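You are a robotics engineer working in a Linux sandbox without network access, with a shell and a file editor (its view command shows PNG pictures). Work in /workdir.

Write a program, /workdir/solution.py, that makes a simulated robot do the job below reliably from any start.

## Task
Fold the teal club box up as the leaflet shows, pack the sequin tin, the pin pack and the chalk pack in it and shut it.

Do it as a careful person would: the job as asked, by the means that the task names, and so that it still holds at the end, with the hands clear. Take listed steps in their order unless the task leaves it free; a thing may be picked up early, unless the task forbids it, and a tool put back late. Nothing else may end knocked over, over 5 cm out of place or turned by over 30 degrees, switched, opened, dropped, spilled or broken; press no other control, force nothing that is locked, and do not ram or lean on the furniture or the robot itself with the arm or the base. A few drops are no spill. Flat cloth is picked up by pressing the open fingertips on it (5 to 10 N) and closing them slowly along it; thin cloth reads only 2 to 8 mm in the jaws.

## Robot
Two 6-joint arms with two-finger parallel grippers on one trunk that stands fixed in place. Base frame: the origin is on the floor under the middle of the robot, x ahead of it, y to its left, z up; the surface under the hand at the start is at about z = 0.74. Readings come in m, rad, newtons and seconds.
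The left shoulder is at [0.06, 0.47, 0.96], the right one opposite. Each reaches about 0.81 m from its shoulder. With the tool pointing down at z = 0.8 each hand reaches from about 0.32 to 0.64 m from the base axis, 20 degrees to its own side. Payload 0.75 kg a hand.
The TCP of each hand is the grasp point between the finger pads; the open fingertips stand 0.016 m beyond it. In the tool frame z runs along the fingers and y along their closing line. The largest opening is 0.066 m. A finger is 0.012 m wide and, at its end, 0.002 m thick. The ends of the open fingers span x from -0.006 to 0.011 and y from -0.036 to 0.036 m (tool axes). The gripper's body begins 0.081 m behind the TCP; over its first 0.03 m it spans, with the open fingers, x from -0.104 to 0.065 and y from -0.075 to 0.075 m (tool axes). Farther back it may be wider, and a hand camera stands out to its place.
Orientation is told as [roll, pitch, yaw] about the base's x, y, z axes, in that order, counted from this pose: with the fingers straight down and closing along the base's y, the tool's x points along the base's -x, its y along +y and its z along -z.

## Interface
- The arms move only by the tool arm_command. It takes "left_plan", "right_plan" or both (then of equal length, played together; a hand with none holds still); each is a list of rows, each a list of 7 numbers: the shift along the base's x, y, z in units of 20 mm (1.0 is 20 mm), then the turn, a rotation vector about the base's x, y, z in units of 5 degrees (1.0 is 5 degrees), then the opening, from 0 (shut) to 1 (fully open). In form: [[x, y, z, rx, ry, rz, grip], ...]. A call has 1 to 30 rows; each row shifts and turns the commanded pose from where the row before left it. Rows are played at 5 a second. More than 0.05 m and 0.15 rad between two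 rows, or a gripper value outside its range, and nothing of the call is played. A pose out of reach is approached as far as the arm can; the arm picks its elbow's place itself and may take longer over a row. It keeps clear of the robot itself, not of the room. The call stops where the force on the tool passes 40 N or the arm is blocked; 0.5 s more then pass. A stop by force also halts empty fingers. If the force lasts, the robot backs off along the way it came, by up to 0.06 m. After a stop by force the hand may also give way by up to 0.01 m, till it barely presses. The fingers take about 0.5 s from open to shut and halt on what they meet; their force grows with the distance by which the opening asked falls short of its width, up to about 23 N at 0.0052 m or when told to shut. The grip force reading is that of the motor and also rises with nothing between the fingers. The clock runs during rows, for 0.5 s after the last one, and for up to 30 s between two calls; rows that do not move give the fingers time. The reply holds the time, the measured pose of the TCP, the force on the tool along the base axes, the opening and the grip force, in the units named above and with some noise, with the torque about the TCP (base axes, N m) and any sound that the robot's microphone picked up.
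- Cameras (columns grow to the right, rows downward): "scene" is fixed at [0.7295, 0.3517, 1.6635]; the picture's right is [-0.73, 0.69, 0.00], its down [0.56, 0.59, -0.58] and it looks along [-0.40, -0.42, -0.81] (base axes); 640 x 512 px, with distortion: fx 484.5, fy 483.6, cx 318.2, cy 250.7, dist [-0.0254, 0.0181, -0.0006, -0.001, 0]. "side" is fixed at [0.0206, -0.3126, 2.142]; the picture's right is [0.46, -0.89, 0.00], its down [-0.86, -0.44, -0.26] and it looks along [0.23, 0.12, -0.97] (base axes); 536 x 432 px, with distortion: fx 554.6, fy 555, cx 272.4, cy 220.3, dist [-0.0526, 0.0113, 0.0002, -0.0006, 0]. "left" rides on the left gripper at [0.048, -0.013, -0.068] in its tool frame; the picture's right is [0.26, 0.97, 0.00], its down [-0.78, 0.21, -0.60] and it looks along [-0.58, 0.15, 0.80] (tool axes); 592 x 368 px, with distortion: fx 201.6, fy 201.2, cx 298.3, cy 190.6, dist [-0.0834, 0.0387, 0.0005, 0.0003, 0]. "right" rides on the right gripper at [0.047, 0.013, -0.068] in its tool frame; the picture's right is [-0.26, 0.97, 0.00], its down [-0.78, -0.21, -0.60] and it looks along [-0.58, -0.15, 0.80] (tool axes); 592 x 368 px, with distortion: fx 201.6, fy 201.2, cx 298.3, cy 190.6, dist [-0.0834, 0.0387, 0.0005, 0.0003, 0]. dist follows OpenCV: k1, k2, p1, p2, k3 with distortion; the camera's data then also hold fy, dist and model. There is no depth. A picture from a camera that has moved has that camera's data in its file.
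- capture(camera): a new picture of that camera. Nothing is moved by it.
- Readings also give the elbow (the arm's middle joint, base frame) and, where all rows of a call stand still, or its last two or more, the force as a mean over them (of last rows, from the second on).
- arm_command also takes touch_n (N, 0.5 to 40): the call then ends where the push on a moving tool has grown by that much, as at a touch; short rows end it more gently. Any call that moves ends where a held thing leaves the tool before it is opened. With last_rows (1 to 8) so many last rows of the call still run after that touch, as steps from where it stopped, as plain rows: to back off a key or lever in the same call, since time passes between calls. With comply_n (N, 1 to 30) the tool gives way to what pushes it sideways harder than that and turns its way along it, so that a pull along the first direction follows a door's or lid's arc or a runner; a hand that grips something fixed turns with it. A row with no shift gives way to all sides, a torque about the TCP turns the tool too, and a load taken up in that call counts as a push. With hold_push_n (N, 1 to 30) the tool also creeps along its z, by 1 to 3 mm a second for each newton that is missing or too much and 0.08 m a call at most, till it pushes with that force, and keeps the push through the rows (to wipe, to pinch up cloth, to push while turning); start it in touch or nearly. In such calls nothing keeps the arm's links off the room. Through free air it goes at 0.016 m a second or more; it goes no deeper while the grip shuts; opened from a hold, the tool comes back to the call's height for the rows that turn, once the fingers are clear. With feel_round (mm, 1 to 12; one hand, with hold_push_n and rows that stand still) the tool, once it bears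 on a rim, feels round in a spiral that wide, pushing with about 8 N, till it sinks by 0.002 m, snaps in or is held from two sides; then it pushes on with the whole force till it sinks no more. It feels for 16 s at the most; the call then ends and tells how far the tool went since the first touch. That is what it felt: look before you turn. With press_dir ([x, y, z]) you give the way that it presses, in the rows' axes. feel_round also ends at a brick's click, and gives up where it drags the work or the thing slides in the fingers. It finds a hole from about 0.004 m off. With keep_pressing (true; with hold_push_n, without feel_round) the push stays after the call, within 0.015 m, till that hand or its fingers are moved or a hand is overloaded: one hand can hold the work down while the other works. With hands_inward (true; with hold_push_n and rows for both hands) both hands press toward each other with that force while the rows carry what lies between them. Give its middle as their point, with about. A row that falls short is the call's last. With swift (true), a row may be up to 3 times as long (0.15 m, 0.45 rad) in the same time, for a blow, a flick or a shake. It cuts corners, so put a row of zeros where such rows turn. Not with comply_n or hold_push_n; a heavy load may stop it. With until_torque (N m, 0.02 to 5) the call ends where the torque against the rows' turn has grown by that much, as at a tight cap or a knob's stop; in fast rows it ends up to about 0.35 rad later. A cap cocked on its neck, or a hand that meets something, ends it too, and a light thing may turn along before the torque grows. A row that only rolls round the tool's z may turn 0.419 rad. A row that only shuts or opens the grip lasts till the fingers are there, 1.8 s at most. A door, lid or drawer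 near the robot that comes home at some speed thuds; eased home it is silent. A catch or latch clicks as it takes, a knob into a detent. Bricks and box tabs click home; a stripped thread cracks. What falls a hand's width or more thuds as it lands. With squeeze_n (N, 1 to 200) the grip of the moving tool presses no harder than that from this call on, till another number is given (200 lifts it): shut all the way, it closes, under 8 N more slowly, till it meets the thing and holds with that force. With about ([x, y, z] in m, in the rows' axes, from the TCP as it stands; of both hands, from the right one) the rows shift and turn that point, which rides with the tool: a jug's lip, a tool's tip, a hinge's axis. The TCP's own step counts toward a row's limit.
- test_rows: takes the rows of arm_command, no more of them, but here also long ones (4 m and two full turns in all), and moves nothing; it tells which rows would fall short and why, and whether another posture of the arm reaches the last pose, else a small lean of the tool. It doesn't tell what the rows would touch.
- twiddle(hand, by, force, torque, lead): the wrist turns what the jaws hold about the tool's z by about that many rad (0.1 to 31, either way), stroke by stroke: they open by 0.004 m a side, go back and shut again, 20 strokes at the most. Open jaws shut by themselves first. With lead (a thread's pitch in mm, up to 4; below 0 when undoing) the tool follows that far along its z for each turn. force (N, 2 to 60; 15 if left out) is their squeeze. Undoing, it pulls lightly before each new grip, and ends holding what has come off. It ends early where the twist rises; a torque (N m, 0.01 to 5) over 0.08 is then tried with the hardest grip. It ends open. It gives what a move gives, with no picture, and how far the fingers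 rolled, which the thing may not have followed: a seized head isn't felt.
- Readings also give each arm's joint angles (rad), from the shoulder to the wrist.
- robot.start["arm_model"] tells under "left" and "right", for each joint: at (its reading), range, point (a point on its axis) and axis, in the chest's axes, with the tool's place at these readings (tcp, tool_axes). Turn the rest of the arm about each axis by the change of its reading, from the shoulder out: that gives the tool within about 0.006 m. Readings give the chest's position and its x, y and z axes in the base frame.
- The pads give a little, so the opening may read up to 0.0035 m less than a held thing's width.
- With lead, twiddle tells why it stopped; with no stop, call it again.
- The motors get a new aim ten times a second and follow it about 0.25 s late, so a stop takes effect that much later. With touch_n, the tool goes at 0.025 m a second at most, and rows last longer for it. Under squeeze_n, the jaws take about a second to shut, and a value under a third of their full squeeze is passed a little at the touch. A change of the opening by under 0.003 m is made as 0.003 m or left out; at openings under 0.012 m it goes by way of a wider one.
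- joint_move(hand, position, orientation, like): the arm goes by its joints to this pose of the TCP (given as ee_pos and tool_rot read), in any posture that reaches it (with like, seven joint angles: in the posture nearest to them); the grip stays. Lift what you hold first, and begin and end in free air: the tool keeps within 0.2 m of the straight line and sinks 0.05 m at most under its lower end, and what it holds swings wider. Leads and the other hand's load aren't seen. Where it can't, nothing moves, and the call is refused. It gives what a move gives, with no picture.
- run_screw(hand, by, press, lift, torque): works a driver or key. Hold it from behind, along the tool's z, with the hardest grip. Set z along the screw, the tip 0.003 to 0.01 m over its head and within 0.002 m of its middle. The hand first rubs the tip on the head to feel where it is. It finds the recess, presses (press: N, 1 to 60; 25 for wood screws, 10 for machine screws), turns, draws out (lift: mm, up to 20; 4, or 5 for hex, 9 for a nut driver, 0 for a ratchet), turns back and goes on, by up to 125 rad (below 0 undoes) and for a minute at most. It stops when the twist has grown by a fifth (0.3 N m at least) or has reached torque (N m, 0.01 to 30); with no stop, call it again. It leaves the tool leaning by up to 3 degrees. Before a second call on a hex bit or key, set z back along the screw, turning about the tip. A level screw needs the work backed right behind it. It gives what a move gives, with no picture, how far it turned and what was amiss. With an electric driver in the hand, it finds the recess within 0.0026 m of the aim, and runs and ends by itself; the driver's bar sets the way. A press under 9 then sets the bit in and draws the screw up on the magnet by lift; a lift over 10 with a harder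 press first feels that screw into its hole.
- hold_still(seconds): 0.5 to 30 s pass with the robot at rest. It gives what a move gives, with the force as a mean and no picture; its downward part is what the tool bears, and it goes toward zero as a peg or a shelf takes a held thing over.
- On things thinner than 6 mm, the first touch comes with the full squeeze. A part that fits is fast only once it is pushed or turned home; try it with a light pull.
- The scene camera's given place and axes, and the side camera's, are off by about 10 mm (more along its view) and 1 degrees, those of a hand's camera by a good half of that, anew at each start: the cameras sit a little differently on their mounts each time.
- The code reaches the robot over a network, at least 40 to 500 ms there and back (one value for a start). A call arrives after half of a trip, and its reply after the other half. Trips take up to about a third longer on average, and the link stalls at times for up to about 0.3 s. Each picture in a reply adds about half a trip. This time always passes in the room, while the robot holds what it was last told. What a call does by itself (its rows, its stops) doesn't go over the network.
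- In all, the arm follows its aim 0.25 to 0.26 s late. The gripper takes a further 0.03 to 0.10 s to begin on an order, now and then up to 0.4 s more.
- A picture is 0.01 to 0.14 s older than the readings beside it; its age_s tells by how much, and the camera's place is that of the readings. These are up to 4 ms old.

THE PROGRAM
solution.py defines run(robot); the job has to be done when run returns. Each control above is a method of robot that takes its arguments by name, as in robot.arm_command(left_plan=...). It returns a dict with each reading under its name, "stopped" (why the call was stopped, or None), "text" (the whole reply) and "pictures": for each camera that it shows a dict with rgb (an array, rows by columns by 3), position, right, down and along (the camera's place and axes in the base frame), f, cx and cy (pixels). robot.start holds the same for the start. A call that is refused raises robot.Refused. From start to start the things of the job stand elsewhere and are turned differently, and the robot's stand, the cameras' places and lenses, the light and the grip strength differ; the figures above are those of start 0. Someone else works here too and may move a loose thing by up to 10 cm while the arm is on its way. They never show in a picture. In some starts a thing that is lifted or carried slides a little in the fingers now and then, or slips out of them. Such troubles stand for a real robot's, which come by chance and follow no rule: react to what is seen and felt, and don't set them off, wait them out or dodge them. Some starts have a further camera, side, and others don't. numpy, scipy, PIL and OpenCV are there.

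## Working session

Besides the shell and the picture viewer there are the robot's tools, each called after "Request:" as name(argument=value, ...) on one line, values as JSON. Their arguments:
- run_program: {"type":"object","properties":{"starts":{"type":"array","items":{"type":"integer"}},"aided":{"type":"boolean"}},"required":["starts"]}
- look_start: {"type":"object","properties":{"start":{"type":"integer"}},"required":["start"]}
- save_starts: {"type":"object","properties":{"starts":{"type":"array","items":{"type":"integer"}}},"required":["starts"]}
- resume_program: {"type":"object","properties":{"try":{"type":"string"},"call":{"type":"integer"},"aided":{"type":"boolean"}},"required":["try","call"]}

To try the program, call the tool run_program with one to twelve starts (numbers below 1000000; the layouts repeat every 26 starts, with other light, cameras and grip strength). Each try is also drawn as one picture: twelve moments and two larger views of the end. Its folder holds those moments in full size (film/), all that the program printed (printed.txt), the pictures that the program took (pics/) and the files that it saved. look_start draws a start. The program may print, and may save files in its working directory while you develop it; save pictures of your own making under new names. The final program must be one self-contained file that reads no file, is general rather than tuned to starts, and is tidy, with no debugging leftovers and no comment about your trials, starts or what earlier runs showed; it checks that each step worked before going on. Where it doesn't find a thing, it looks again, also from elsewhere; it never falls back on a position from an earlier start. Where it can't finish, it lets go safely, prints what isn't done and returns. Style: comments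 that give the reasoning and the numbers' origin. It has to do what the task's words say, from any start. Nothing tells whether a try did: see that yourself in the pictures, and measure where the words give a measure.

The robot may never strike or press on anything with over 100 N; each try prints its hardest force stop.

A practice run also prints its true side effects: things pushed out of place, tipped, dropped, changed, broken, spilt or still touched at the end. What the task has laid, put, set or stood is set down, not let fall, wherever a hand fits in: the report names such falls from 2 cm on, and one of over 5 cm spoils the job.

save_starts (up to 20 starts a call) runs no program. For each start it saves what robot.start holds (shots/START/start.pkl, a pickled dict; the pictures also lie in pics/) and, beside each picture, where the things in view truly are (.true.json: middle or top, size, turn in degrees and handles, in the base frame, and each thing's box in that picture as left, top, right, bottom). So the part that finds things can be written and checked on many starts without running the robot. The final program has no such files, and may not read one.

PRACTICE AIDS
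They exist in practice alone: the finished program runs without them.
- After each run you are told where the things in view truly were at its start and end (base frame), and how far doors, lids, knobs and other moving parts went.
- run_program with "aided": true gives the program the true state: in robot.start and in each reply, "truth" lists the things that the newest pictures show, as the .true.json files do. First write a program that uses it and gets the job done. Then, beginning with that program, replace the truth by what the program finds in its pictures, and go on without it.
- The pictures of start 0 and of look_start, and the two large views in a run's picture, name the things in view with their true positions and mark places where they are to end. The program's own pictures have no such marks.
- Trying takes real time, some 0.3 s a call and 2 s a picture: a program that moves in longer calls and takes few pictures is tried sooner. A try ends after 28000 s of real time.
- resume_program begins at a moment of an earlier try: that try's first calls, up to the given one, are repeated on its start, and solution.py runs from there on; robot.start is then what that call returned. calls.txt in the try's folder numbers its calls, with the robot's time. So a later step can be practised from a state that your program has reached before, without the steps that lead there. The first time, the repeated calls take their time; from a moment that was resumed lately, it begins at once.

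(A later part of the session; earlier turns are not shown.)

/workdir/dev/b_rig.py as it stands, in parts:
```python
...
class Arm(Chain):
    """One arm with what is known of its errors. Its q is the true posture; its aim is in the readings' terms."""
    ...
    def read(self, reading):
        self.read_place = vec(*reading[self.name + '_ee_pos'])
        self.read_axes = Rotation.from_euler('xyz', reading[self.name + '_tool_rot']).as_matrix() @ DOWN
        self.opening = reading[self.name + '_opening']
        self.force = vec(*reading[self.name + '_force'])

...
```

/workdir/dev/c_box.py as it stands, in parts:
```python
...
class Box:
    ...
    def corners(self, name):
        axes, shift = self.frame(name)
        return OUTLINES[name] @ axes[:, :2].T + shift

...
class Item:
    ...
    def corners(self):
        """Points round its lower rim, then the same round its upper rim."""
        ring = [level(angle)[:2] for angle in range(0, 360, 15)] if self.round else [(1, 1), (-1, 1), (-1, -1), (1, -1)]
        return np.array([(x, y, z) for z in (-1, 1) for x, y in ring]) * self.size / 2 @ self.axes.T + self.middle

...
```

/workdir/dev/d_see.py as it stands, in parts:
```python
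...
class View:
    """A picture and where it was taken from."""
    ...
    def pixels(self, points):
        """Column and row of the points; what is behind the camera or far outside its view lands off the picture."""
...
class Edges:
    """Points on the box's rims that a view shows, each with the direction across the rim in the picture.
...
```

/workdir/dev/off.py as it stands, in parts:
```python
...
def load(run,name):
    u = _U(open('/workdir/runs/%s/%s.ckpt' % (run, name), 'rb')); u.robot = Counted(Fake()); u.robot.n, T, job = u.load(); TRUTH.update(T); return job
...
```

```bash
cd /workdir; for d in $(ls -d runs/*/ | tail -3); do echo $d; grep -vE '^(view|pair|hold|touch|lift|move|square|stop |down|sweep)' $d/out.txt | cut -c1-150; done
```

```text
runs/061_start0/
rough [ 408. -134. -145.]
calibrated [(np.int64(116), 102), (np.int64(118), 88), (np.int64(215), 196), (np.int64(172), 149), (np.int64(105), 86), (np.int64(142), 131), (np.int6
left [-1.6 -0.2  0.1  2.5  2.4  1.2] [-2.1  5.6  3.9] [ 0.4  0.5 -0.1]
right [ 0.6 -0.   0.3 -0.5 -2.2 -2.8] [-8.5 -2.2  5.4] [-0.4  0.2 -0.1]
found 396 -115 -144.5 | 
box 111s 395 -118 -145.4 | 
=== mark surveyed call 46 111s
item sequin tin [0.389, -0.507, 0.75] 45.0 0 [0.74, 0.76]
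item pin pack [0.337, -0.359, 0.75] 28.0 0 [0.74, 0.76]
item chalk pack [0.395, 0.308, 0.749] -115.0 0 [0.74, 0.759]
item chalk pack [0.395, 0.308, 0.749] -115.0 0 [0.74, 0.759]
grip chalk pack 35.4 8.7 139s l tip -241.8 -351.0 2.4 | miss 1.6 -1.4 -1.6 | F -0 -1 3 |  | box 394.7 -118.0 -145.2 0.0
item chalk pack [0.406, 0.327, 0.749] -1.0 0 [0.74, 0.759]
=== mark cleared call 73 160s
slide 27 27 1.9
box 198s 408 40 -162.2 | 
slide 27 27 2.0
box 230s 409 61 -167.6 | 
dwell 280s l tip -55.0 -49.9 21.2 | miss 0.0 3.9 2.9 | F -6 1 11 | 148.3
box 301s 410 62 -167.7 | ls 86 lfe -15 lbe -15
dwell 345s r tip 53.3 54.4 20.3 | miss -1.8 0.7 -0.0 | F 5 -0 10 | 153.4
box 359s 411 62 -167.3 | rs 89 rfe -26 rbe -26 ls 86 lfe -15 lbe -15
=== mark sides call 138 359s
box 392s 399 63 177.6 | rs 89 rfe -26 rbe -26 ls 86 lfe -15 lbe -15
ear 419s r tip -61.3 52.0 10.9 | miss -3.2 2.4 -1.1 | F 3 3 2 | 140.3 79.7
box 434s 399 63 177.4 | rs 89 rfe -26 rbe -26 ls 80 lfe -15 lbe 80
ear 456s r tip -65.0 50.2 11.0 | miss -2.6 1.8 -1.0 | F 2 2 1 | 145.2 74.4
box 471s 399 63 177.4 | rs 89 rfe -26 rbe -26 ls 74 lfe -15 lbe 85
ear 494s r tip -66.6 49.9 10.7 | miss -0.4 2.5 -1.3 | F 4 5 1 | 150.0 72.9
box 508s 399 63 177.5 | rs 89 rfe -26 rbe -26 ls 73 lfe -15 lbe 88
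STOP stopped in row 27 (right hand): the force on the tool passed its limit at 40 N (the readings are from after th
SETBACK the right hand was stopped
box 549s 460 97 -168.9 | rs 89 rfe -26 rbe 3 ls 80 lfe -15 lbe 88
box 578s 402 60 178.0 | rs 89 rfe -26 rbe 3 ls 80 lfe -15 lbe 88
ear 604s r tip 49.0 52.7 10.7 | miss -0.2 0.2 -1.4 | F 0 3 1 | 161.6 79.4
box 619s 402 60 178.0 | rs 79 rfe -26 rbe 92 ls 80 lfe -15 lbe 88
ear 644s l tip -55.5 -56.8 11.4 | miss -1.3 -1.4 -0.6 | F 3 -1 1 | 146.9 71.4 | box 402.6 61.2 178.1 0.0
box 660s 403 61 178.1 | rs 80 rfe -26 rbe 92 ls 70 lfe 83 lbe 88
ear 685s l tip 60.6 -54.5 10.9 | miss 1.5 -0.5 -1.2 | F -0 -3 0 | 141.0 73.9
box 699s 404 62 178.0 | rs 74 rfe 81 rbe 92 ls 70 lfe 83 lbe 88
=== mark ears call 263 699s
dwell 738s l tip -0.9 -59.6 84.8 | miss -2.1 -1.9 1.5 | F 0 -2 1 | 94.8
box 751s 405 62 177.8 | front 53 top 11 rs 74 rfe 81 rbe 92 ls 71 lfe 83 lbe 88
box 824s 406 64 177.8 | front 52 top 11 rs 89 rfe 87 rbe 92 ls 87 lfe 85 lbe 88
pinched 22.7 854s l tip -0.0 -63.9 11.7 | miss -1.1 9.1 2.8 | F 1 -3 11 | 88.7 94.4 65.4
pressed 864s l tip 1.0 -78.5 94.5 | miss -0.9 -3.1 0.0 | F -1 -0 -1 | 53.9 54.4 38.9
box 876s 408 65 177.7 | front 54 top 54 inner 39 rs 89 rfe 87 rbe 92 ls 87 lfe 85 lbe 88
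box 915s 408 66 178.0 | front 54 top 54 inner 39 rs 89 rfe 87 rbe 92 ls 87 lfe 85 lbe 88
STOP stopped in row 25 (left hand): the force on the tool passed its limit at 45 N (the readings are from after the
SETBACK the left hand was stopped
box 956s 410 67 177.8 | front 89 top 82 inner 39 rs 89 rfe 87 rbe 92 ls 86 lfe 85 lbe 88
box 981s 402 62 178.3 | front 53 top 54 inner 39 rs 88 rfe 86 rbe 92 ls 86 lfe 85 lbe 88
box 1018s 402 62 178.3 | front 53 top 54 inner 39 rs 88 rfe 86 rbe 92 ls 87 lfe 85 lbe 88
STOP stopped in row 26 (left hand): the force on the tool passed its limit at 48 N (the readings are from after the
SETBACK the left hand was stopped
box 1058s 404 63 178.0 | front 89 top 82 inner 38 rs 89 rfe 86 rbe 92 ls 86 lfe 85 lbe 88
box 1092s 404 64 178.1 | front 53 top 54 inner 38 rs 89 rfe 86 rbe 92 ls 87 lfe 85 lbe 88
STOP stopped in row 25 (left hand): the force on the tool passed its limit at 43 N (the readings are from after the
SETBACK the left hand was stopped
box 1133s 407 65 178.0 | front 89 top 82 inner 39 rs 89 rfe 86 rbe 92 ls 86 lfe 84 lbe 88
box 1172s 407 66 177.8 | front 48 top 54 inner 39 rs 89 rfe 86 rbe 92 ls 87 lfe 84 lbe 88
STOP stopped in row 27 (left hand): the force on the tool passed its limit at 46 N (the readings are from after the
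SETBACK the left hand was stopped
box 1212s 410 67 177.3 | front 89 top 82 inner 39 rs 89 rfe 86 rbe 92 ls 86 lfe 84 lbe 88
TROUBLE the front wall is not locked
runs/061_start23/
rough [ 402. -140.   -5.]
calibrated [(np.int64(146), 119), (np.int64(205), 191), (np.int64(144), 140), (np.int64(136), 123), (np.int64(126), 104), (np.int64(112), 91), (np.int
left [-0.1  0.   0.1 -1.4  1.2  4. ] [-3.4  5.1  0.4] [-0.5  0.4 -0.2]
right [-0.7 -0.3  0.1  3.   0.  -0.8] [ 2.6  1.1 -1.6] [-0.5 -0.3 -0. ]
found 392 -143 -5.4 | 
box 99s 392 -147 -5.8 | 
=== mark surveyed call 45 99s
item sequin tin [0.557, -0.383, 0.75] -59.0 0 [0.74, 0.76]
item pin pack [0.311, -0.419, 0.75] -86.0 0 [0.74, 0.76]
item chalk pack [0.303, 0.243, 0.749] -34.0 0 [0.74, 0.759]
item chalk pack [0.303, 0.243, 0.749] -34.0 0 [0.74, 0.759]
grip chalk pack 35.5 6.9 120s l tip -128.5 379.5 1.9 | miss -1.1 0.3 -2.1 | F 2 -0 3 |  | box 392.0 -147.0 -5.7 0.0
item chalk pack [0.362, 0.325, 0.749] 0.0 0 [0.74, 0.759]
=== mark cleared call 72 137s
slide 27 27 2.0
box 170s 412 -69 -10.7 | 
dwell 216s r tip 55.3 -52.3 20.5 | miss 0.6 2.5 2.6 | F 6 2 12 | 148.5
box 231s 412 -69 -10.7 | rs 86 rfe -15 rbe -15
dwell 272s l tip -57.0 54.8 19.7 | miss -0.1 0.9 2.5 | F -7 2 12 | 148.9
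box 284s 413 -69 -11.0 | rs 86 rfe -15 rbe -15 ls 86 lfe -16 lbe -16
=== mark sides call 124 284s
box 306s 400 -64 0.2 | rs 86 rfe -15 rbe -15 ls 86 lfe -16 lbe -16
ear 329s l tip 59.5 53.2 10.7 | miss 2.0 3.5 -1.4 | F -4 3 1 | 144.2 73.0
box 342s 400 -64 0.2 | rs 73 rfe -15 rbe 82 ls 86 lfe -16 lbe -16
ear 362s l tip 67.4 48.6 10.8 | miss 0.4 1.8 -1.2 | F -4 3 2 | 172.0 72.6
box 376s 400 -64 0.1 | rs 73 rfe -15 rbe 98 ls 86 lfe -16 lbe -16
ear 398s l tip -53.4 53.0 10.9 | miss -2.2 1.0 -1.1 | F -1 4 1 | 156.5 74.1
box 410s 400 -64 -0.0 | rs 73 rfe -15 rbe 98 ls 74 lfe -16 lbe 89
ear 434s r tip 63.4 -55.8 10.2 | miss 0.9 -2.9 -1.8 | F -2 -3 1 | 139.8 73.5
box 448s 400 -64 0.2 | rs 74 rfe 78 rbe 98 ls 74 lfe -16 lbe 89
ear 470s r tip -51.2 -62.2 10.6 | miss -1.7 -0.1 -1.4 | F -0 -2 1 | 157.9 75.6
box 484s 400 -63 0.3 | rs 74 rfe 78 rbe 98 ls 72 lfe 89 lbe 89
=== mark ears call 209 484s
dwell 524s r tip 0.9 -52.5 84.0 | miss 0.9 -1.2 0.1 | F -1 -4 1 | 95.4
box 541s 400 -63 0.1 | front 54 top 10 rs 74 rfe 78 rbe 98 ls 73 lfe 89 lbe 89
box 608s 400 -63 0.0 | front 52 top 10 rs 86 rfe 84 rbe 98 ls 87 lfe 89 lbe 89
pinched 8.2 631s r tip -2.4 -70.3 9.3 | miss -2.0 4.1 0.4 | F -2 -1 11 | 90.0 71.5 108.7
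pressed 640s r tip -1.6 -78.1 93.9 | miss -0.8 -1.4 -0.6 | F -0 1 -2 | 89.5 80.5 98.6
box 647s 401 -64 0.0 | front 90 top 80 inner 99 rs 89 rfe 90 rbe 98 ls 89 lfe 90 lbe 89
=== mark front call 270 647s
box 673s 418 -132 5.6 | front 90 top 80 inner 99 rs 89 rfe 90 rbe 98 ls 89 lfe 90 lbe 89
dwell 713s l tip -40.7 274.6 25.6 | miss 0.3 -3.2 0.3 | F 0 4 1 | 118.4
box 726s 418 -133 5.4 | front 90 top 80 inner 99 flap 68 rs 89 rfe 90 rbe 98 ls 89 lfe 90 lbe 89
SETBACK the fingertip slipped over the edge
box 767s 419 -132 5.3 | front 90 top 80 inner 99 flap 68 rs 89 rfe 90 rbe 98 rw 8 ls 89 lfe 90 lbe 89
dwell 793s l tip 54.2 246.4 14.5 | miss -7.0 -2.8 -2.2 | F 3 -1 3 | 155.0
box 804s 419 -131 5.3 | front 90 top 80 inner 98 flap 68 rs 89 rfe 90 rbe 98 rw 91 ls 89 lfe 90 lbe 89
dwell 846s l tip -60.1 250.2 15.7 | miss 3.0 0.7 -0.9 | F -3 -1 4 | 149.1
box 860s 419 -131 5.3 | front 90 top 80 inner 98 flap 68 rs 89 rfe 90 rbe 98 rw 91 ls 89 lfe 90 lbe 89 lw 87
=== mark wings call 353 860s
back 890s l tip -12.5 40.2 169.2 | miss -0.4 1.0 -2.0 | F -1 5 0 | 90.6 20.3
box 904s 419 -131 5.3 | front 90 top 80 inner 98 back 34 lid 5 flap 56 rs 89 rfe 90 rbe 98 rw 91 ls 89 lfe 90 lbe 89 lw 87
=== mark back call 368 904s
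box 927s 402 -8 2.3 | front 90 top 80 inner 98 back 34 lid 5 flap 56 rs 89 rfe 90 rbe 98 rw 90 ls 90 lfe 90 lbe 89 lw 87
item sequin tin [0.557, -0.383, 0.75] -59.0 0 [0.74, 0.76]
grip sequin tin 48.2 7.1 939s r tip 139.1 -384.8 1.2 | miss 0.1 -3.4 -2.8 | F 1 -0 5 | 
item sequin tin [0.373, 0.011, 0.753] -177.0 0 [0.743, 0.763]
box 972s 402 -8 2.3 | front 90 top 80 inner 98 back 34 lid 5 flap 56 rs 89 rfe 90 rbe 98 rw 90 ls 90 lfe 90 lbe 89 lw 87
=== mark sequin call 405 972s
item pin pack [0.311, -0.419, 0.75] -86.0 0 [0.74, 0.76]
grip pin pack 41.3 6.8 992s r tip -108.9 -408.7 1.6 | miss -1.3 -1.3 -2.3 | F -1 0 -0 | 
item pin pack [0.44, 0.016, 0.753] -178.0 0 [0.743, 0.763]
box 1024s 402 -8 2.3 | front 90 top 80 inner 98 back 34 lid 5 flap 56 rs 89 rfe 90 rbe 98 rw 90 ls 90 lfe 90 lbe 89 lw 87
=== mark pin call 431 1024s
item chalk pack [0.362, 0.325, 0.749] 0.0 0 [0.74, 0.759]
grip chalk pack 35.5 7.2 1042s l tip -29.1 335.7 3.7 | miss -1.1 1.8 -0.3 | F 0 0 4 | 
item chalk pack [0.401, -0.04, 0.752] 2.0 0 [0.743, 0.762]
box 1085s 402 -9 3.0 | front 90 top 80 inner 98 back 34 lid 5 flap 56 rs 89 rfe 90 rbe 98 rw 90 ls 90 lfe 90 lbe 89 lw 87
=== mark chalk call 459 1085s
box 1126s 406 -17 2.3 | front 90 top 80 inner 98 back 90 lid 63 flap 56 rs 89 rfe 90 rbe 98 rw 90 ls 89 lfe 90 lbe 90 lw 87
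take 1135s r tip 0.0 -86.9 94.9 | miss 0.0 0.9 -0.3 | F 2 2 0 | 
tuck 1150s r tip -1.6 -61.7 72.0 | miss -2.3 -1.0 -1.6 | F -2 -4 -0 | 
tuck 1152s r tip -1.8 -64.2 51.7 | miss -1.9 1.4 -0.2 | F 4 -0 0 | 
box 1170s 406 -18 1.9 | front 90 top 80 inner 98 back 88 lid 95 flap 85 rs 90 rfe 90 rbe 92 rw 90 ls 90 lfe 90 lbe 90 lw 88
box 1201s 406 -18 1.9 | front 90 top 80 inner 98 back 88 lid 95 flap 85 rs 90 rfe 90 rbe 92 rw 90 ls 90 lfe 90 lbe 90 lw 88
DONE cpu 33.6 wall 1753.63
runs/061_start9/
rough [ 426. -164.   30.]
calibrated [(np.int64(127), 97), (np.int64(169), 129), (np.int64(202), 179), (np.int64(227), 212), (np.int64(201), 139), (np.int64(127), 100), (np.int
left [ 1.   0.5 -0.6 -1.9 -0.   0.2] [-1.9  3.5  4.6] [-0.1  0.2 -0. ]
right [-2.2 -0.2  0.   4.5  1.8 -2.8] [ 1.2  2.8 -2.3] [ 0.1 -0.3 -0.1]
found 428 -153 30.7 | 
box 113s 430 -153 31.2 | 
=== mark surveyed call 47 113s
item sequin tin [0.602, -0.491, 0.75] 77.0 0 [0.74, 0.76]
item pin pack [0.386, -0.476, 0.75] -101.0 0 [0.74, 0.76]
item chalk pack [0.604, 0.278, 0.749] -52.0 0 [0.74, 0.759]
=== mark cleared call 57 121s
slide 27 27 2.0
box 148s 415 -74 -2.2 | 
slide 27 27 2.0
box 176s 417 -67 -7.3 | 
slide 27 27 2.0
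box 205s 410 -57 -11.7 | 
dwell 250s r tip 55.5 -51.9 21.2 | miss -0.5 2.8 3.7 | F 7 3 12 | 148.4
box 266s 411 -58 -11.7 | rs 86 rfe -14 rbe -14
SETBACK the fingertip slipped over the edge
box 303s 411 -59 -11.3 | rs 86 rfe -14 rbe -14 ls 6
dwell 332s l tip -57.3 55.5 18.6 | miss 0.2 1.2 0.9 | F -7 1 10 | 149.0
box 344s 412 -59 -11.9 | rs 86 rfe -14 rbe -14 ls 86 lfe -16 lbe -16
=== mark sides call 143 344s
box 367s 399 -63 0.7 | rs 86 rfe -14 rbe -14 ls 86 lfe -16 lbe -16
ear 390s l tip 60.8 53.7 9.5 | miss 3.3 3.9 -2.5 | F -3 3 1 | 140.0 76.3
box 403s 399 -63 0.7 | rs 76 rfe -14 rbe 79 ls 86 lfe -16 lbe -16
ear 423s l tip 65.3 49.8 9.1 | miss 0.5 2.0 -2.9 | F -4 4 2 | 161.3 72.4
box 436s 399 -63 0.7 | rs 73 rfe -14 rbe 92 ls 86 lfe -16 lbe -16
ear 459s l tip -52.9 52.6 9.0 | miss -2.2 0.7 -3.0 | F -1 4 1 | 154.9 74.5
box 471s 398 -63 0.7 | rs 73 rfe -14 rbe 92 ls 74 lfe -16 lbe 88
ear 495s r tip 61.9 -54.6 10.4 | miss -0.0 -2.2 -1.6 | F -3 -3 0 | 144.1 68.9
box 510s 399 -64 0.7 | rs 71 rfe 81 rbe 92 ls 74 lfe -16 lbe 87
ear 530s r tip -63.1 -54.1 10.8 | miss -2.2 -0.3 -1.2 | F -0 -2 1 | 142.9 72.4
box 543s 399 -63 0.9 | rs 71 rfe 81 rbe 92 ls 73 lfe 80 lbe 87
=== mark ears call 228 543s
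dwell 582s r tip -0.8 -56.7 84.9 | miss -0.2 -1.0 1.2 | F -1 -3 1 | 95.2
box 596s 400 -64 0.9 | front 53 top 10 rs 72 rfe 81 rbe 92 ls 73 lfe 80 lbe 87
box 650s 400 -64 0.6 | front 52 top 10 rs 86 rfe 84 rbe 92 ls 87 lfe 85 lbe 87
pinched 8.2 673s r tip -4.0 -74.8 8.2 | miss -3.0 0.2 -0.7 | F -4 -4 10 | 90.0 72.7 107.6 | box 400.2 -64.4 0.9 0.0
pressed 682s r tip -3.7 -77.5 94.9 | miss -2.3 -0.4 0.4 | F 0 0 -2 | 89.5 81.4 97.7 heard: click, click
box 690s 401 -65 0.9 | front 90 top 81 inner 98 rs 89 rfe 90 rbe 92 ls 89 lfe 90 lbe 87
=== mark front call 286 690s
box 715s 417 -133 6.3 | front 90 top 81 inner 98 rs 89 rfe 90 rbe 92 ls 89 lfe 90 lbe 87
dwell 755s l tip -40.4 271.1 25.3 | miss -0.4 -2.9 0.5 | F 0 4 -0 | 116.5
box 769s 417 -133 6.3 | front 90 top 81 inner 98 flap 67 rs 89 rfe 90 rbe 92 ls 89 lfe 90 lbe 87
dwell 812s l tip 56.8 248.6 13.4 | miss -5.2 -1.2 -2.0 | F 3 -1 3 | 154.0
box 824s 417 -133 6.3 | front 90 top 81 inner 98 flap 67 rs 89 rfe 90 rbe 92 rw 90 ls 89 lfe 90 lbe 87
SETBACK the fingertip slipped over the edge
box 862s 417 -133 6.3 | front 90 top 81 inner 98 flap 67 rs 89 rfe 90 rbe 92 rw 90 ls 89 lfe 90 lbe 87
box 893s 402 -134 6.0 | front 90 top 81 inner 98 flap 67 rs 89 rfe 90 rbe 92 rw 90 ls 89 lfe 90 lbe 87
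dwell 935s l tip -59.2 253.0 14.3 | miss 2.5 2.9 -1.9 | F -3 -0 2 | 150.7
box 951s 403 -134 6.1 | front 90 top 81 inner 98 flap 67 rs 89 rfe 90 rbe 92 rw 90 ls 89 lfe 90 lbe 87 lw 88
=== mark wings call 384 951s
box 974s 416 -132 6.3 | front 90 top 81 inner 98 flap 67 rs 89 rfe 90 rbe 92 rw 90 ls 90 lfe 90 lbe 87 lw 88
back 1004s l tip -11.3 40.1 168.1 | miss 0.8 0.9 -3.1 | F -1 3 1 | 90.6 18.5
box 1018s 416 -132 6.3 | front 90 top 81 inner 98 back 34 lid 4 flap 57 rs 89 rfe 90 rbe 92 rw 90 ls 90 lfe 90 lbe 87 lw 88
=== mark back call 411 1018s
box 1040s 400 -6 2.9 | front 90 top 81 inner 98 back 34 lid 4 flap 57 rs 89 rfe 90 rbe 92 rw 90 ls 90 lfe 90 lbe 87 lw 88
item sequin tin [0.602, -0.491, 0.75] 77.0 0 [0.74, 0.76]
grip sequin tin 48.2 8.0 1053s r tip 174.8 -497.5 1.5 | miss -1.8 -3.1 -2.5 | F 1 0 6 | 
item sequin tin [0.362, 0.009, 0.753] -177.0 0 [0.743, 0.763]
box 1078s 400 -6 2.9 | front 90 top 81 inner 98 back 34 lid 4 flap 57 rs 89 rfe 90 rbe 92 rw 90 ls 90 lfe 90 lbe 87 lw 88
=== mark sequin call 447 1078s
item pin pack [0.386, -0.476, 0.75] -101.0 0 [0.74, 0.76]
grip pin pack 41.1 6.9 1090s r tip -39.0 -469.9 3.7 | miss -1.1 -1.6 -0.2 | F -1 0 2 | 
item pin pack [0.433, 0.022, 0.753] 3.0 0 [0.743, 0.763]
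box 1114s 400 -6 2.9 | front 90 top 81 inner 98 back 34 lid 4 flap 57 rs 89 rfe 90 rbe 92 rw 90 ls 90 lfe 90 lbe 87 lw 88
=== mark pin call 471 1114s
item chalk pack [0.604, 0.278, 0.749] -52.0 0 [0.74, 0.759]
grip chalk pack 35.5 7.8 1126s l tip 218.3 274.2 1.2 | miss -0.1 0.7 -2.8 | F -0 -0 3 | 
item chalk pack [0.405, -0.033, 0.752] 3.0 0 [0.743, 0.762]
box 1162s 400 -6 2.9 | front 90 top 81 inner 98 back 34 lid 4 flap 57 rs 89 rfe 90 rbe 92 rw 90 ls 90 lfe 90 lbe 87 lw 88
=== mark chalk call 497 1162s
box 1206s 405 -9 3.1 | front 90 top 81 inner 98 back 90 lid 63 flap 57 rs 89 rfe 90 rbe 92 rw 90 ls 90 lfe 90 lbe 90 lw 88
take 1215s r tip 0.2 -86.8 94.9 | miss 0.2 1.1 0.1 | F 1 2 1 | 
tuck 1229s r tip -1.2 -64.8 73.7 | miss -1.9 -0.9 -0.0 | F -3 -4 1 |  | box 403.8 -5.6 2.9 0.0
tuck 1231s r tip -1.0 -68.4 52.2 | miss -1.3 0.6 0.4 | F 2 0 -0 | 
box 1250s 404 -6 2.9 | front 90 top 81 inner 98 back 88 lid 95 flap 85 rs 90 rfe 90 rbe 90 rw 90 ls 90 lfe 90 lbe 90 lw 88
box 1284s 404 -6 2.9 | front 90 top 81 inner 98 back 88 lid 95 flap 85 rs 90 rfe 90 rbe 90 rw 90 ls 90 lfe 90 lbe 90 lw 88
DONE cpu 43.36 wall 1858.49
```

```bash
cd /workdir; sed -n '/box 508s/,/box 549s/p;/box 751s/,/box 876s/p' runs/061_start0/out.txt | cut -c1-170; grep -B4 SETBACK runs/061_start23/out.txt runs/061_start9/out.txt -h | cut -c1-170; grep -h -A1 '^touch' runs/061_start*/out.txt | grep -v '^--' | cut -c1-90 | paste - - | cut -c1-160; ls runs/061_start0/film; grep -n "52[0-9]\.\|53[0-9]\." runs/061_start0/calls.txt | cut -c1-200 | head
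```

```text
box 508s 399 63 177.5 | rs 89 rfe -26 rbe -26 ls 73 lfe -15 lbe 88
pair 7 1474 1.29 right 0.51 1.0 52.29
hold 520s l tip -0.2 -46.1 1.9 | miss -0.1 -0.8 -1.1 | F -1 0 21 | 
STOP stopped in row 27 (right hand): the force on the tool passed its limit at 40 N (the readings are from after th
SETBACK the right hand was stopped
box 549s 460 97 -168.9 | rs 89 rfe -26 rbe 3 ls 80 lfe -15 lbe 88
box 751s 405 62 177.8 | front 53 top 11 rs 74 rfe 81 rbe 92 ls 71 lfe 83 lbe 88
pair 74 1078 1.83 right 0.84 1.0 40.25
hold 760s l tip -37.2 -31.4 3.0 | miss -2.2 -1.3 0.0 | F 0 -0 22 | 
square 768s r tip 85.2 48.0 35.2 | miss -0.9 3.4 -3.9 | F 4 1 -0 | 92.0
square 771s r tip 105.7 45.4 83.1 | miss -1.4 0.9 0.1 | F 0 1 -2 | 89.1
pair 19 1078 1.7 left 0.84 0.86 48.41
hold 791s r tip 36.4 10.7 5.2 | miss 0.7 -0.4 2.2 | F 3 4 24 |  | box 405.6 63.4 177.7 0.0
square 798s l tip -84.4 -39.6 38.2 | miss 0.7 4.4 -0.9 | F -6 2 -0 | 91.9
square 801s l tip -107.6 -42.8 83.0 | miss 0.2 0.9 1.4 | F 1 -0 -1 | 86.7
box 824s 406 64 177.8 | front 52 top 11 rs 89 rfe 87 rbe 92 ls 87 lfe 85 lbe 88
pair 2 294 1.12 left 1.0 0.12 53.22
hold 834s r tip 1.0 57.6 4.0 | miss 0.1 0.5 1.1 | F 2 2 26 |  | box 406.8 65.6 177.8 0.0
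pinched 22.7 854s l tip -0.0 -63.9 11.7 | miss -1.1 9.1 2.8 | F 1 -3 11 | 88.7 94.4 65.4
pressed 864s l tip 1.0 -78.5 94.5 | miss -0.9 -3.1 0.0 | F -1 -0 -1 | 53.9 54.4 38.9
box 876s 408 65 177.7 | front 54 top 54 inner 39 rs 89 rfe 87 rbe 92 ls 87 lfe 85 lbe 88
box 726s 418 -133 5.4 | front 90 top 80 inner 99 flap 68 rs 89 rfe 90 rbe 98 ls 89 lfe 90 lbe 89
pair 5 971 0.57 left 0.75 0.8 29.37
hold 740s r tip -45.5 213.1 2.2 | miss 0.4 -1.2 -0.8 | F 1 0 21 | 
touch 750s l tip 120.2 250.4 -0.6 | miss 0.2 0.5 -0.7 | F 11 4 3 | 
SETBACK the fingertip slipped over the edge
--
box 266s 411 -58 -11.7 | rs 86 rfe -14 rbe -14
pair 16 1496 0.39 left 1.0 0.67 33.52
hold 276s r tip 42.6 -0.9 1.7 | miss -2.2 -0.6 -1.3 | F -3 -5 22 | 
touch 287s l tip -134.2 57.2 -1.1 | miss 0.8 2.4 -1.1 | F -13 7 2 | 
SETBACK the fingertip slipped over the edge
--
box 824s 417 -133 6.3 | front 90 top 81 inner 98 flap 67 rs 89 rfe 90 rbe 92 rw 90 ls 89 lfe 90 lbe 87
pair 10 2029 -0.69 left 0.7 0.25 16.13
hold 835s r tip 44.9 213.1 1.3 | miss -0.0 -1.5 -1.7 | F -1 -1 23 | 
touch 846s l tip -125.1 255.3 -4.7 | miss -4.0 5.7 -4.6 | F -14 4 -2 | 
SETBACK the fingertip slipped over the edge
touch 258s l tip -132.5 -51.5 0.5 | miss 0.5 2.4 0.5 | F -13 -1 2 | 	lift 263s l tip -120.2 -50.9 33.5 | miss 2.2 2.9 1.7 | F -11 -2 4 | 
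touch 323s r tip 132.0 54.5 2.6 | miss -3.2 0.7 2.6 | F 11 5 2 | 	lift 328s r tip 122.0 54.4 32.6 | miss -0.1 0.5 -1.2 | F 12 4 3 | 
touch 718s l tip 2.3 -184.5 0.3 | miss 1.4 -2.8 -0.6 | F 1 -14 4 | 	lift 722s l tip 2.2 -172.8 34.3 | miss 0.7 0.1 -0.3 | F -0 -10 4 | 
touch 195s r tip 132.6 -53.6 0.2 | miss -1.9 1.1 0.2 | F 9 -3 5 | 	lift 199s r tip 121.1 -53.7 31.6 | miss -1.2 1.0 0.2 | F 10 -3 4 | 
touch 252s l tip -134.4 57.0 -0.5 | miss 1.0 3.6 -0.4 | F -12 6 -0 | 	lift 256s l tip -127.3 57.2 25.6 | miss -3.1 3.2 -5.1 | F -11 4 1 | 
touch 505s r tip -2.9 -177.9 0.4 | miss -3.6 4.8 0.1 | F -2 -9 0 | 	lift 510s r tip -2.5 -168.0 31.4 | miss -3.0 -1.4 -3.1 | F -1 -11 4 | 
touch 694s l tip -40.7 325.5 -0.3 | miss 0.4 3.4 -0.3 | F -3 14 5 | 	lift 699s l tip -40.8 318.0 24.3 | miss 0.2 0.8 -1.0 | F -2 12 2 | 
touch 750s l tip 120.2 250.4 -0.6 | miss 0.2 0.5 -0.7 | F 11 4 3 | 	SETBACK the fingertip slipped over the edge
touch 826s l tip -122.0 252.0 -0.0 | miss -0.7 2.6 -0.1 | F -14 7 7 | 	lift 831s l tip -116.5 252.1 21.1 | miss -2.5 2.6 -4.2 | F -12 3 2 | 
touch 230s r tip 133.7 -53.3 -0.2 | miss -0.5 1.4 -0.2 | F 14 -0 4 | 	lift 234s r tip 120.8 -53.4 33.6 | miss -2.8 1.3 2.7 | F 10 -5 5 | 
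touch 287s l tip -134.2 57.2 -1.1 | miss 0.8 2.4 -1.1 | F -13 7 2 | 	SETBACK the fingertip slipped over the edge
touch 562s r tip -2.9 -181.9 -0.0 | miss -3.0 0.2 -0.3 | F -2 -12 4 | 	lift 567s r tip -2.9 -170.5 33.4 | miss -1.9 0.2 -0.8 | F -2 -12 4 | 
touch 737s l tip -40.5 321.4 -0.8 | miss -0.5 -0.5 -0.5 | F -1 11 2 | 	lift 741s l tip -40.4 314.0 23.6 | miss -0.3 0.6 -1.4 | F -1 12 5 | 
touch 792s l tip 120.9 250.6 -1.3 | miss -0.1 0.7 -1.3 | F 13 2 4 | 	lift 796s l tip 111.8 250.6 24.8 | miss -0.9 0.7 0.8 | F 12 3 5 | 
touch 846s l tip -125.1 255.3 -4.7 | miss -4.0 5.7 -4.6 | F -14 4 -2 | 	SETBACK the fingertip slipped over the edge
touch 915s l tip -120.4 255.9 -4.3 | miss 0.9 6.8 -3.8 | F -12 4 -1 | 	lift 920s l tip -106.7 253.8 23.6 | miss 5.6 3.6 -1.4 | F -9 2 2 | 
00_0s.png
01_49s.png
02_125s.png
03_199s.png
04_302s.png
05_435s.png
06_614s.png
07_696s.png
08_794s.png
09_917s.png
10_1134s.png
11_1214s.png
197:197 524.1 s arm_command
198:198 530.5 s arm_command
199:199 531.9 s arm_command
200:200 534.5 s arm_command
201:201 536.0 s arm_command
202:202 538.6 s arm_command
```

```bash
cd /workdir/dev; cat > data.py <<'E'
exec(open('/workdir/dev/off.py').read())
def records(run):
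    out=[]
    with open('/workdir/runs/%s/views.pkl'%run,'rb') as f:
        while True:
            try: out.append(pickle.load(f))
            except EOFError: return out
def arms_of(r):
    A={}
    for n,d in r['arms'].items(): A[n]=Arm.__new__(Arm); vars(A[n]).update(d)
    return A
def view_of(r,A=None):
    A=A or arms_of(r); p=dict(r['picture']); p['rgb']=cv2.imdecode(p['rgb'],1); v=View(p,A.values(),A.get(r['camera'])); v.raw=p['rgb']; return v
def draw(v,box=None,items=(),scale=1,color=(255,0,0)):
    im=cv2.resize(v.raw,None,fx=scale,fy=scale,interpolation=cv2.INTER_CUBIC)
    if box:
        for p in Edges(v,box).pixels: cv2.circle(im,tuple(np.int32(((p+.5)*scale-.5)*16)),12,color,-1,cv2.LINE_AA,4)
    for it in items:
        for p in v.pixels(it.corners()): cv2.circle(im,tuple(np.int32(((p+.5)*scale-.5)*16)),16,(0,0,255),-1,cv2.LINE_AA,4)
    return im
def sheet(tiles,cols,name='/tmp/m.jpg'):
    tiles=list(tiles)+[tiles[0]*0]*(-len(tiles)%cols); cv2.imwrite(name,np.vstack([np.hstack(tiles[i:i+cols]) for i in range(0,len(tiles),cols)])[...,::-1],[1,90])
def events(run,kinds):
    R=records(run)
    for i,r in enumerate(R):
        if r['kind'] in kinds: yield r,[x for x in R[i-(2 if r['kind'] in('look','search') else 1):i]]
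E
cat > /tmp/q.py <<'E'
exec(open('/workdir/dev/data.py').read())
T=[]
for r,vs in events('061_start0',['look']):
    if int(vs[-1]['t']) in range(820,880) or int(vs[-1]['t']) in range(500,552):
        T+=[draw(view_of(x)) for x in vs]
sheet(T,2)
E
python3 /tmp/q.py
```

```text
(no output)
```

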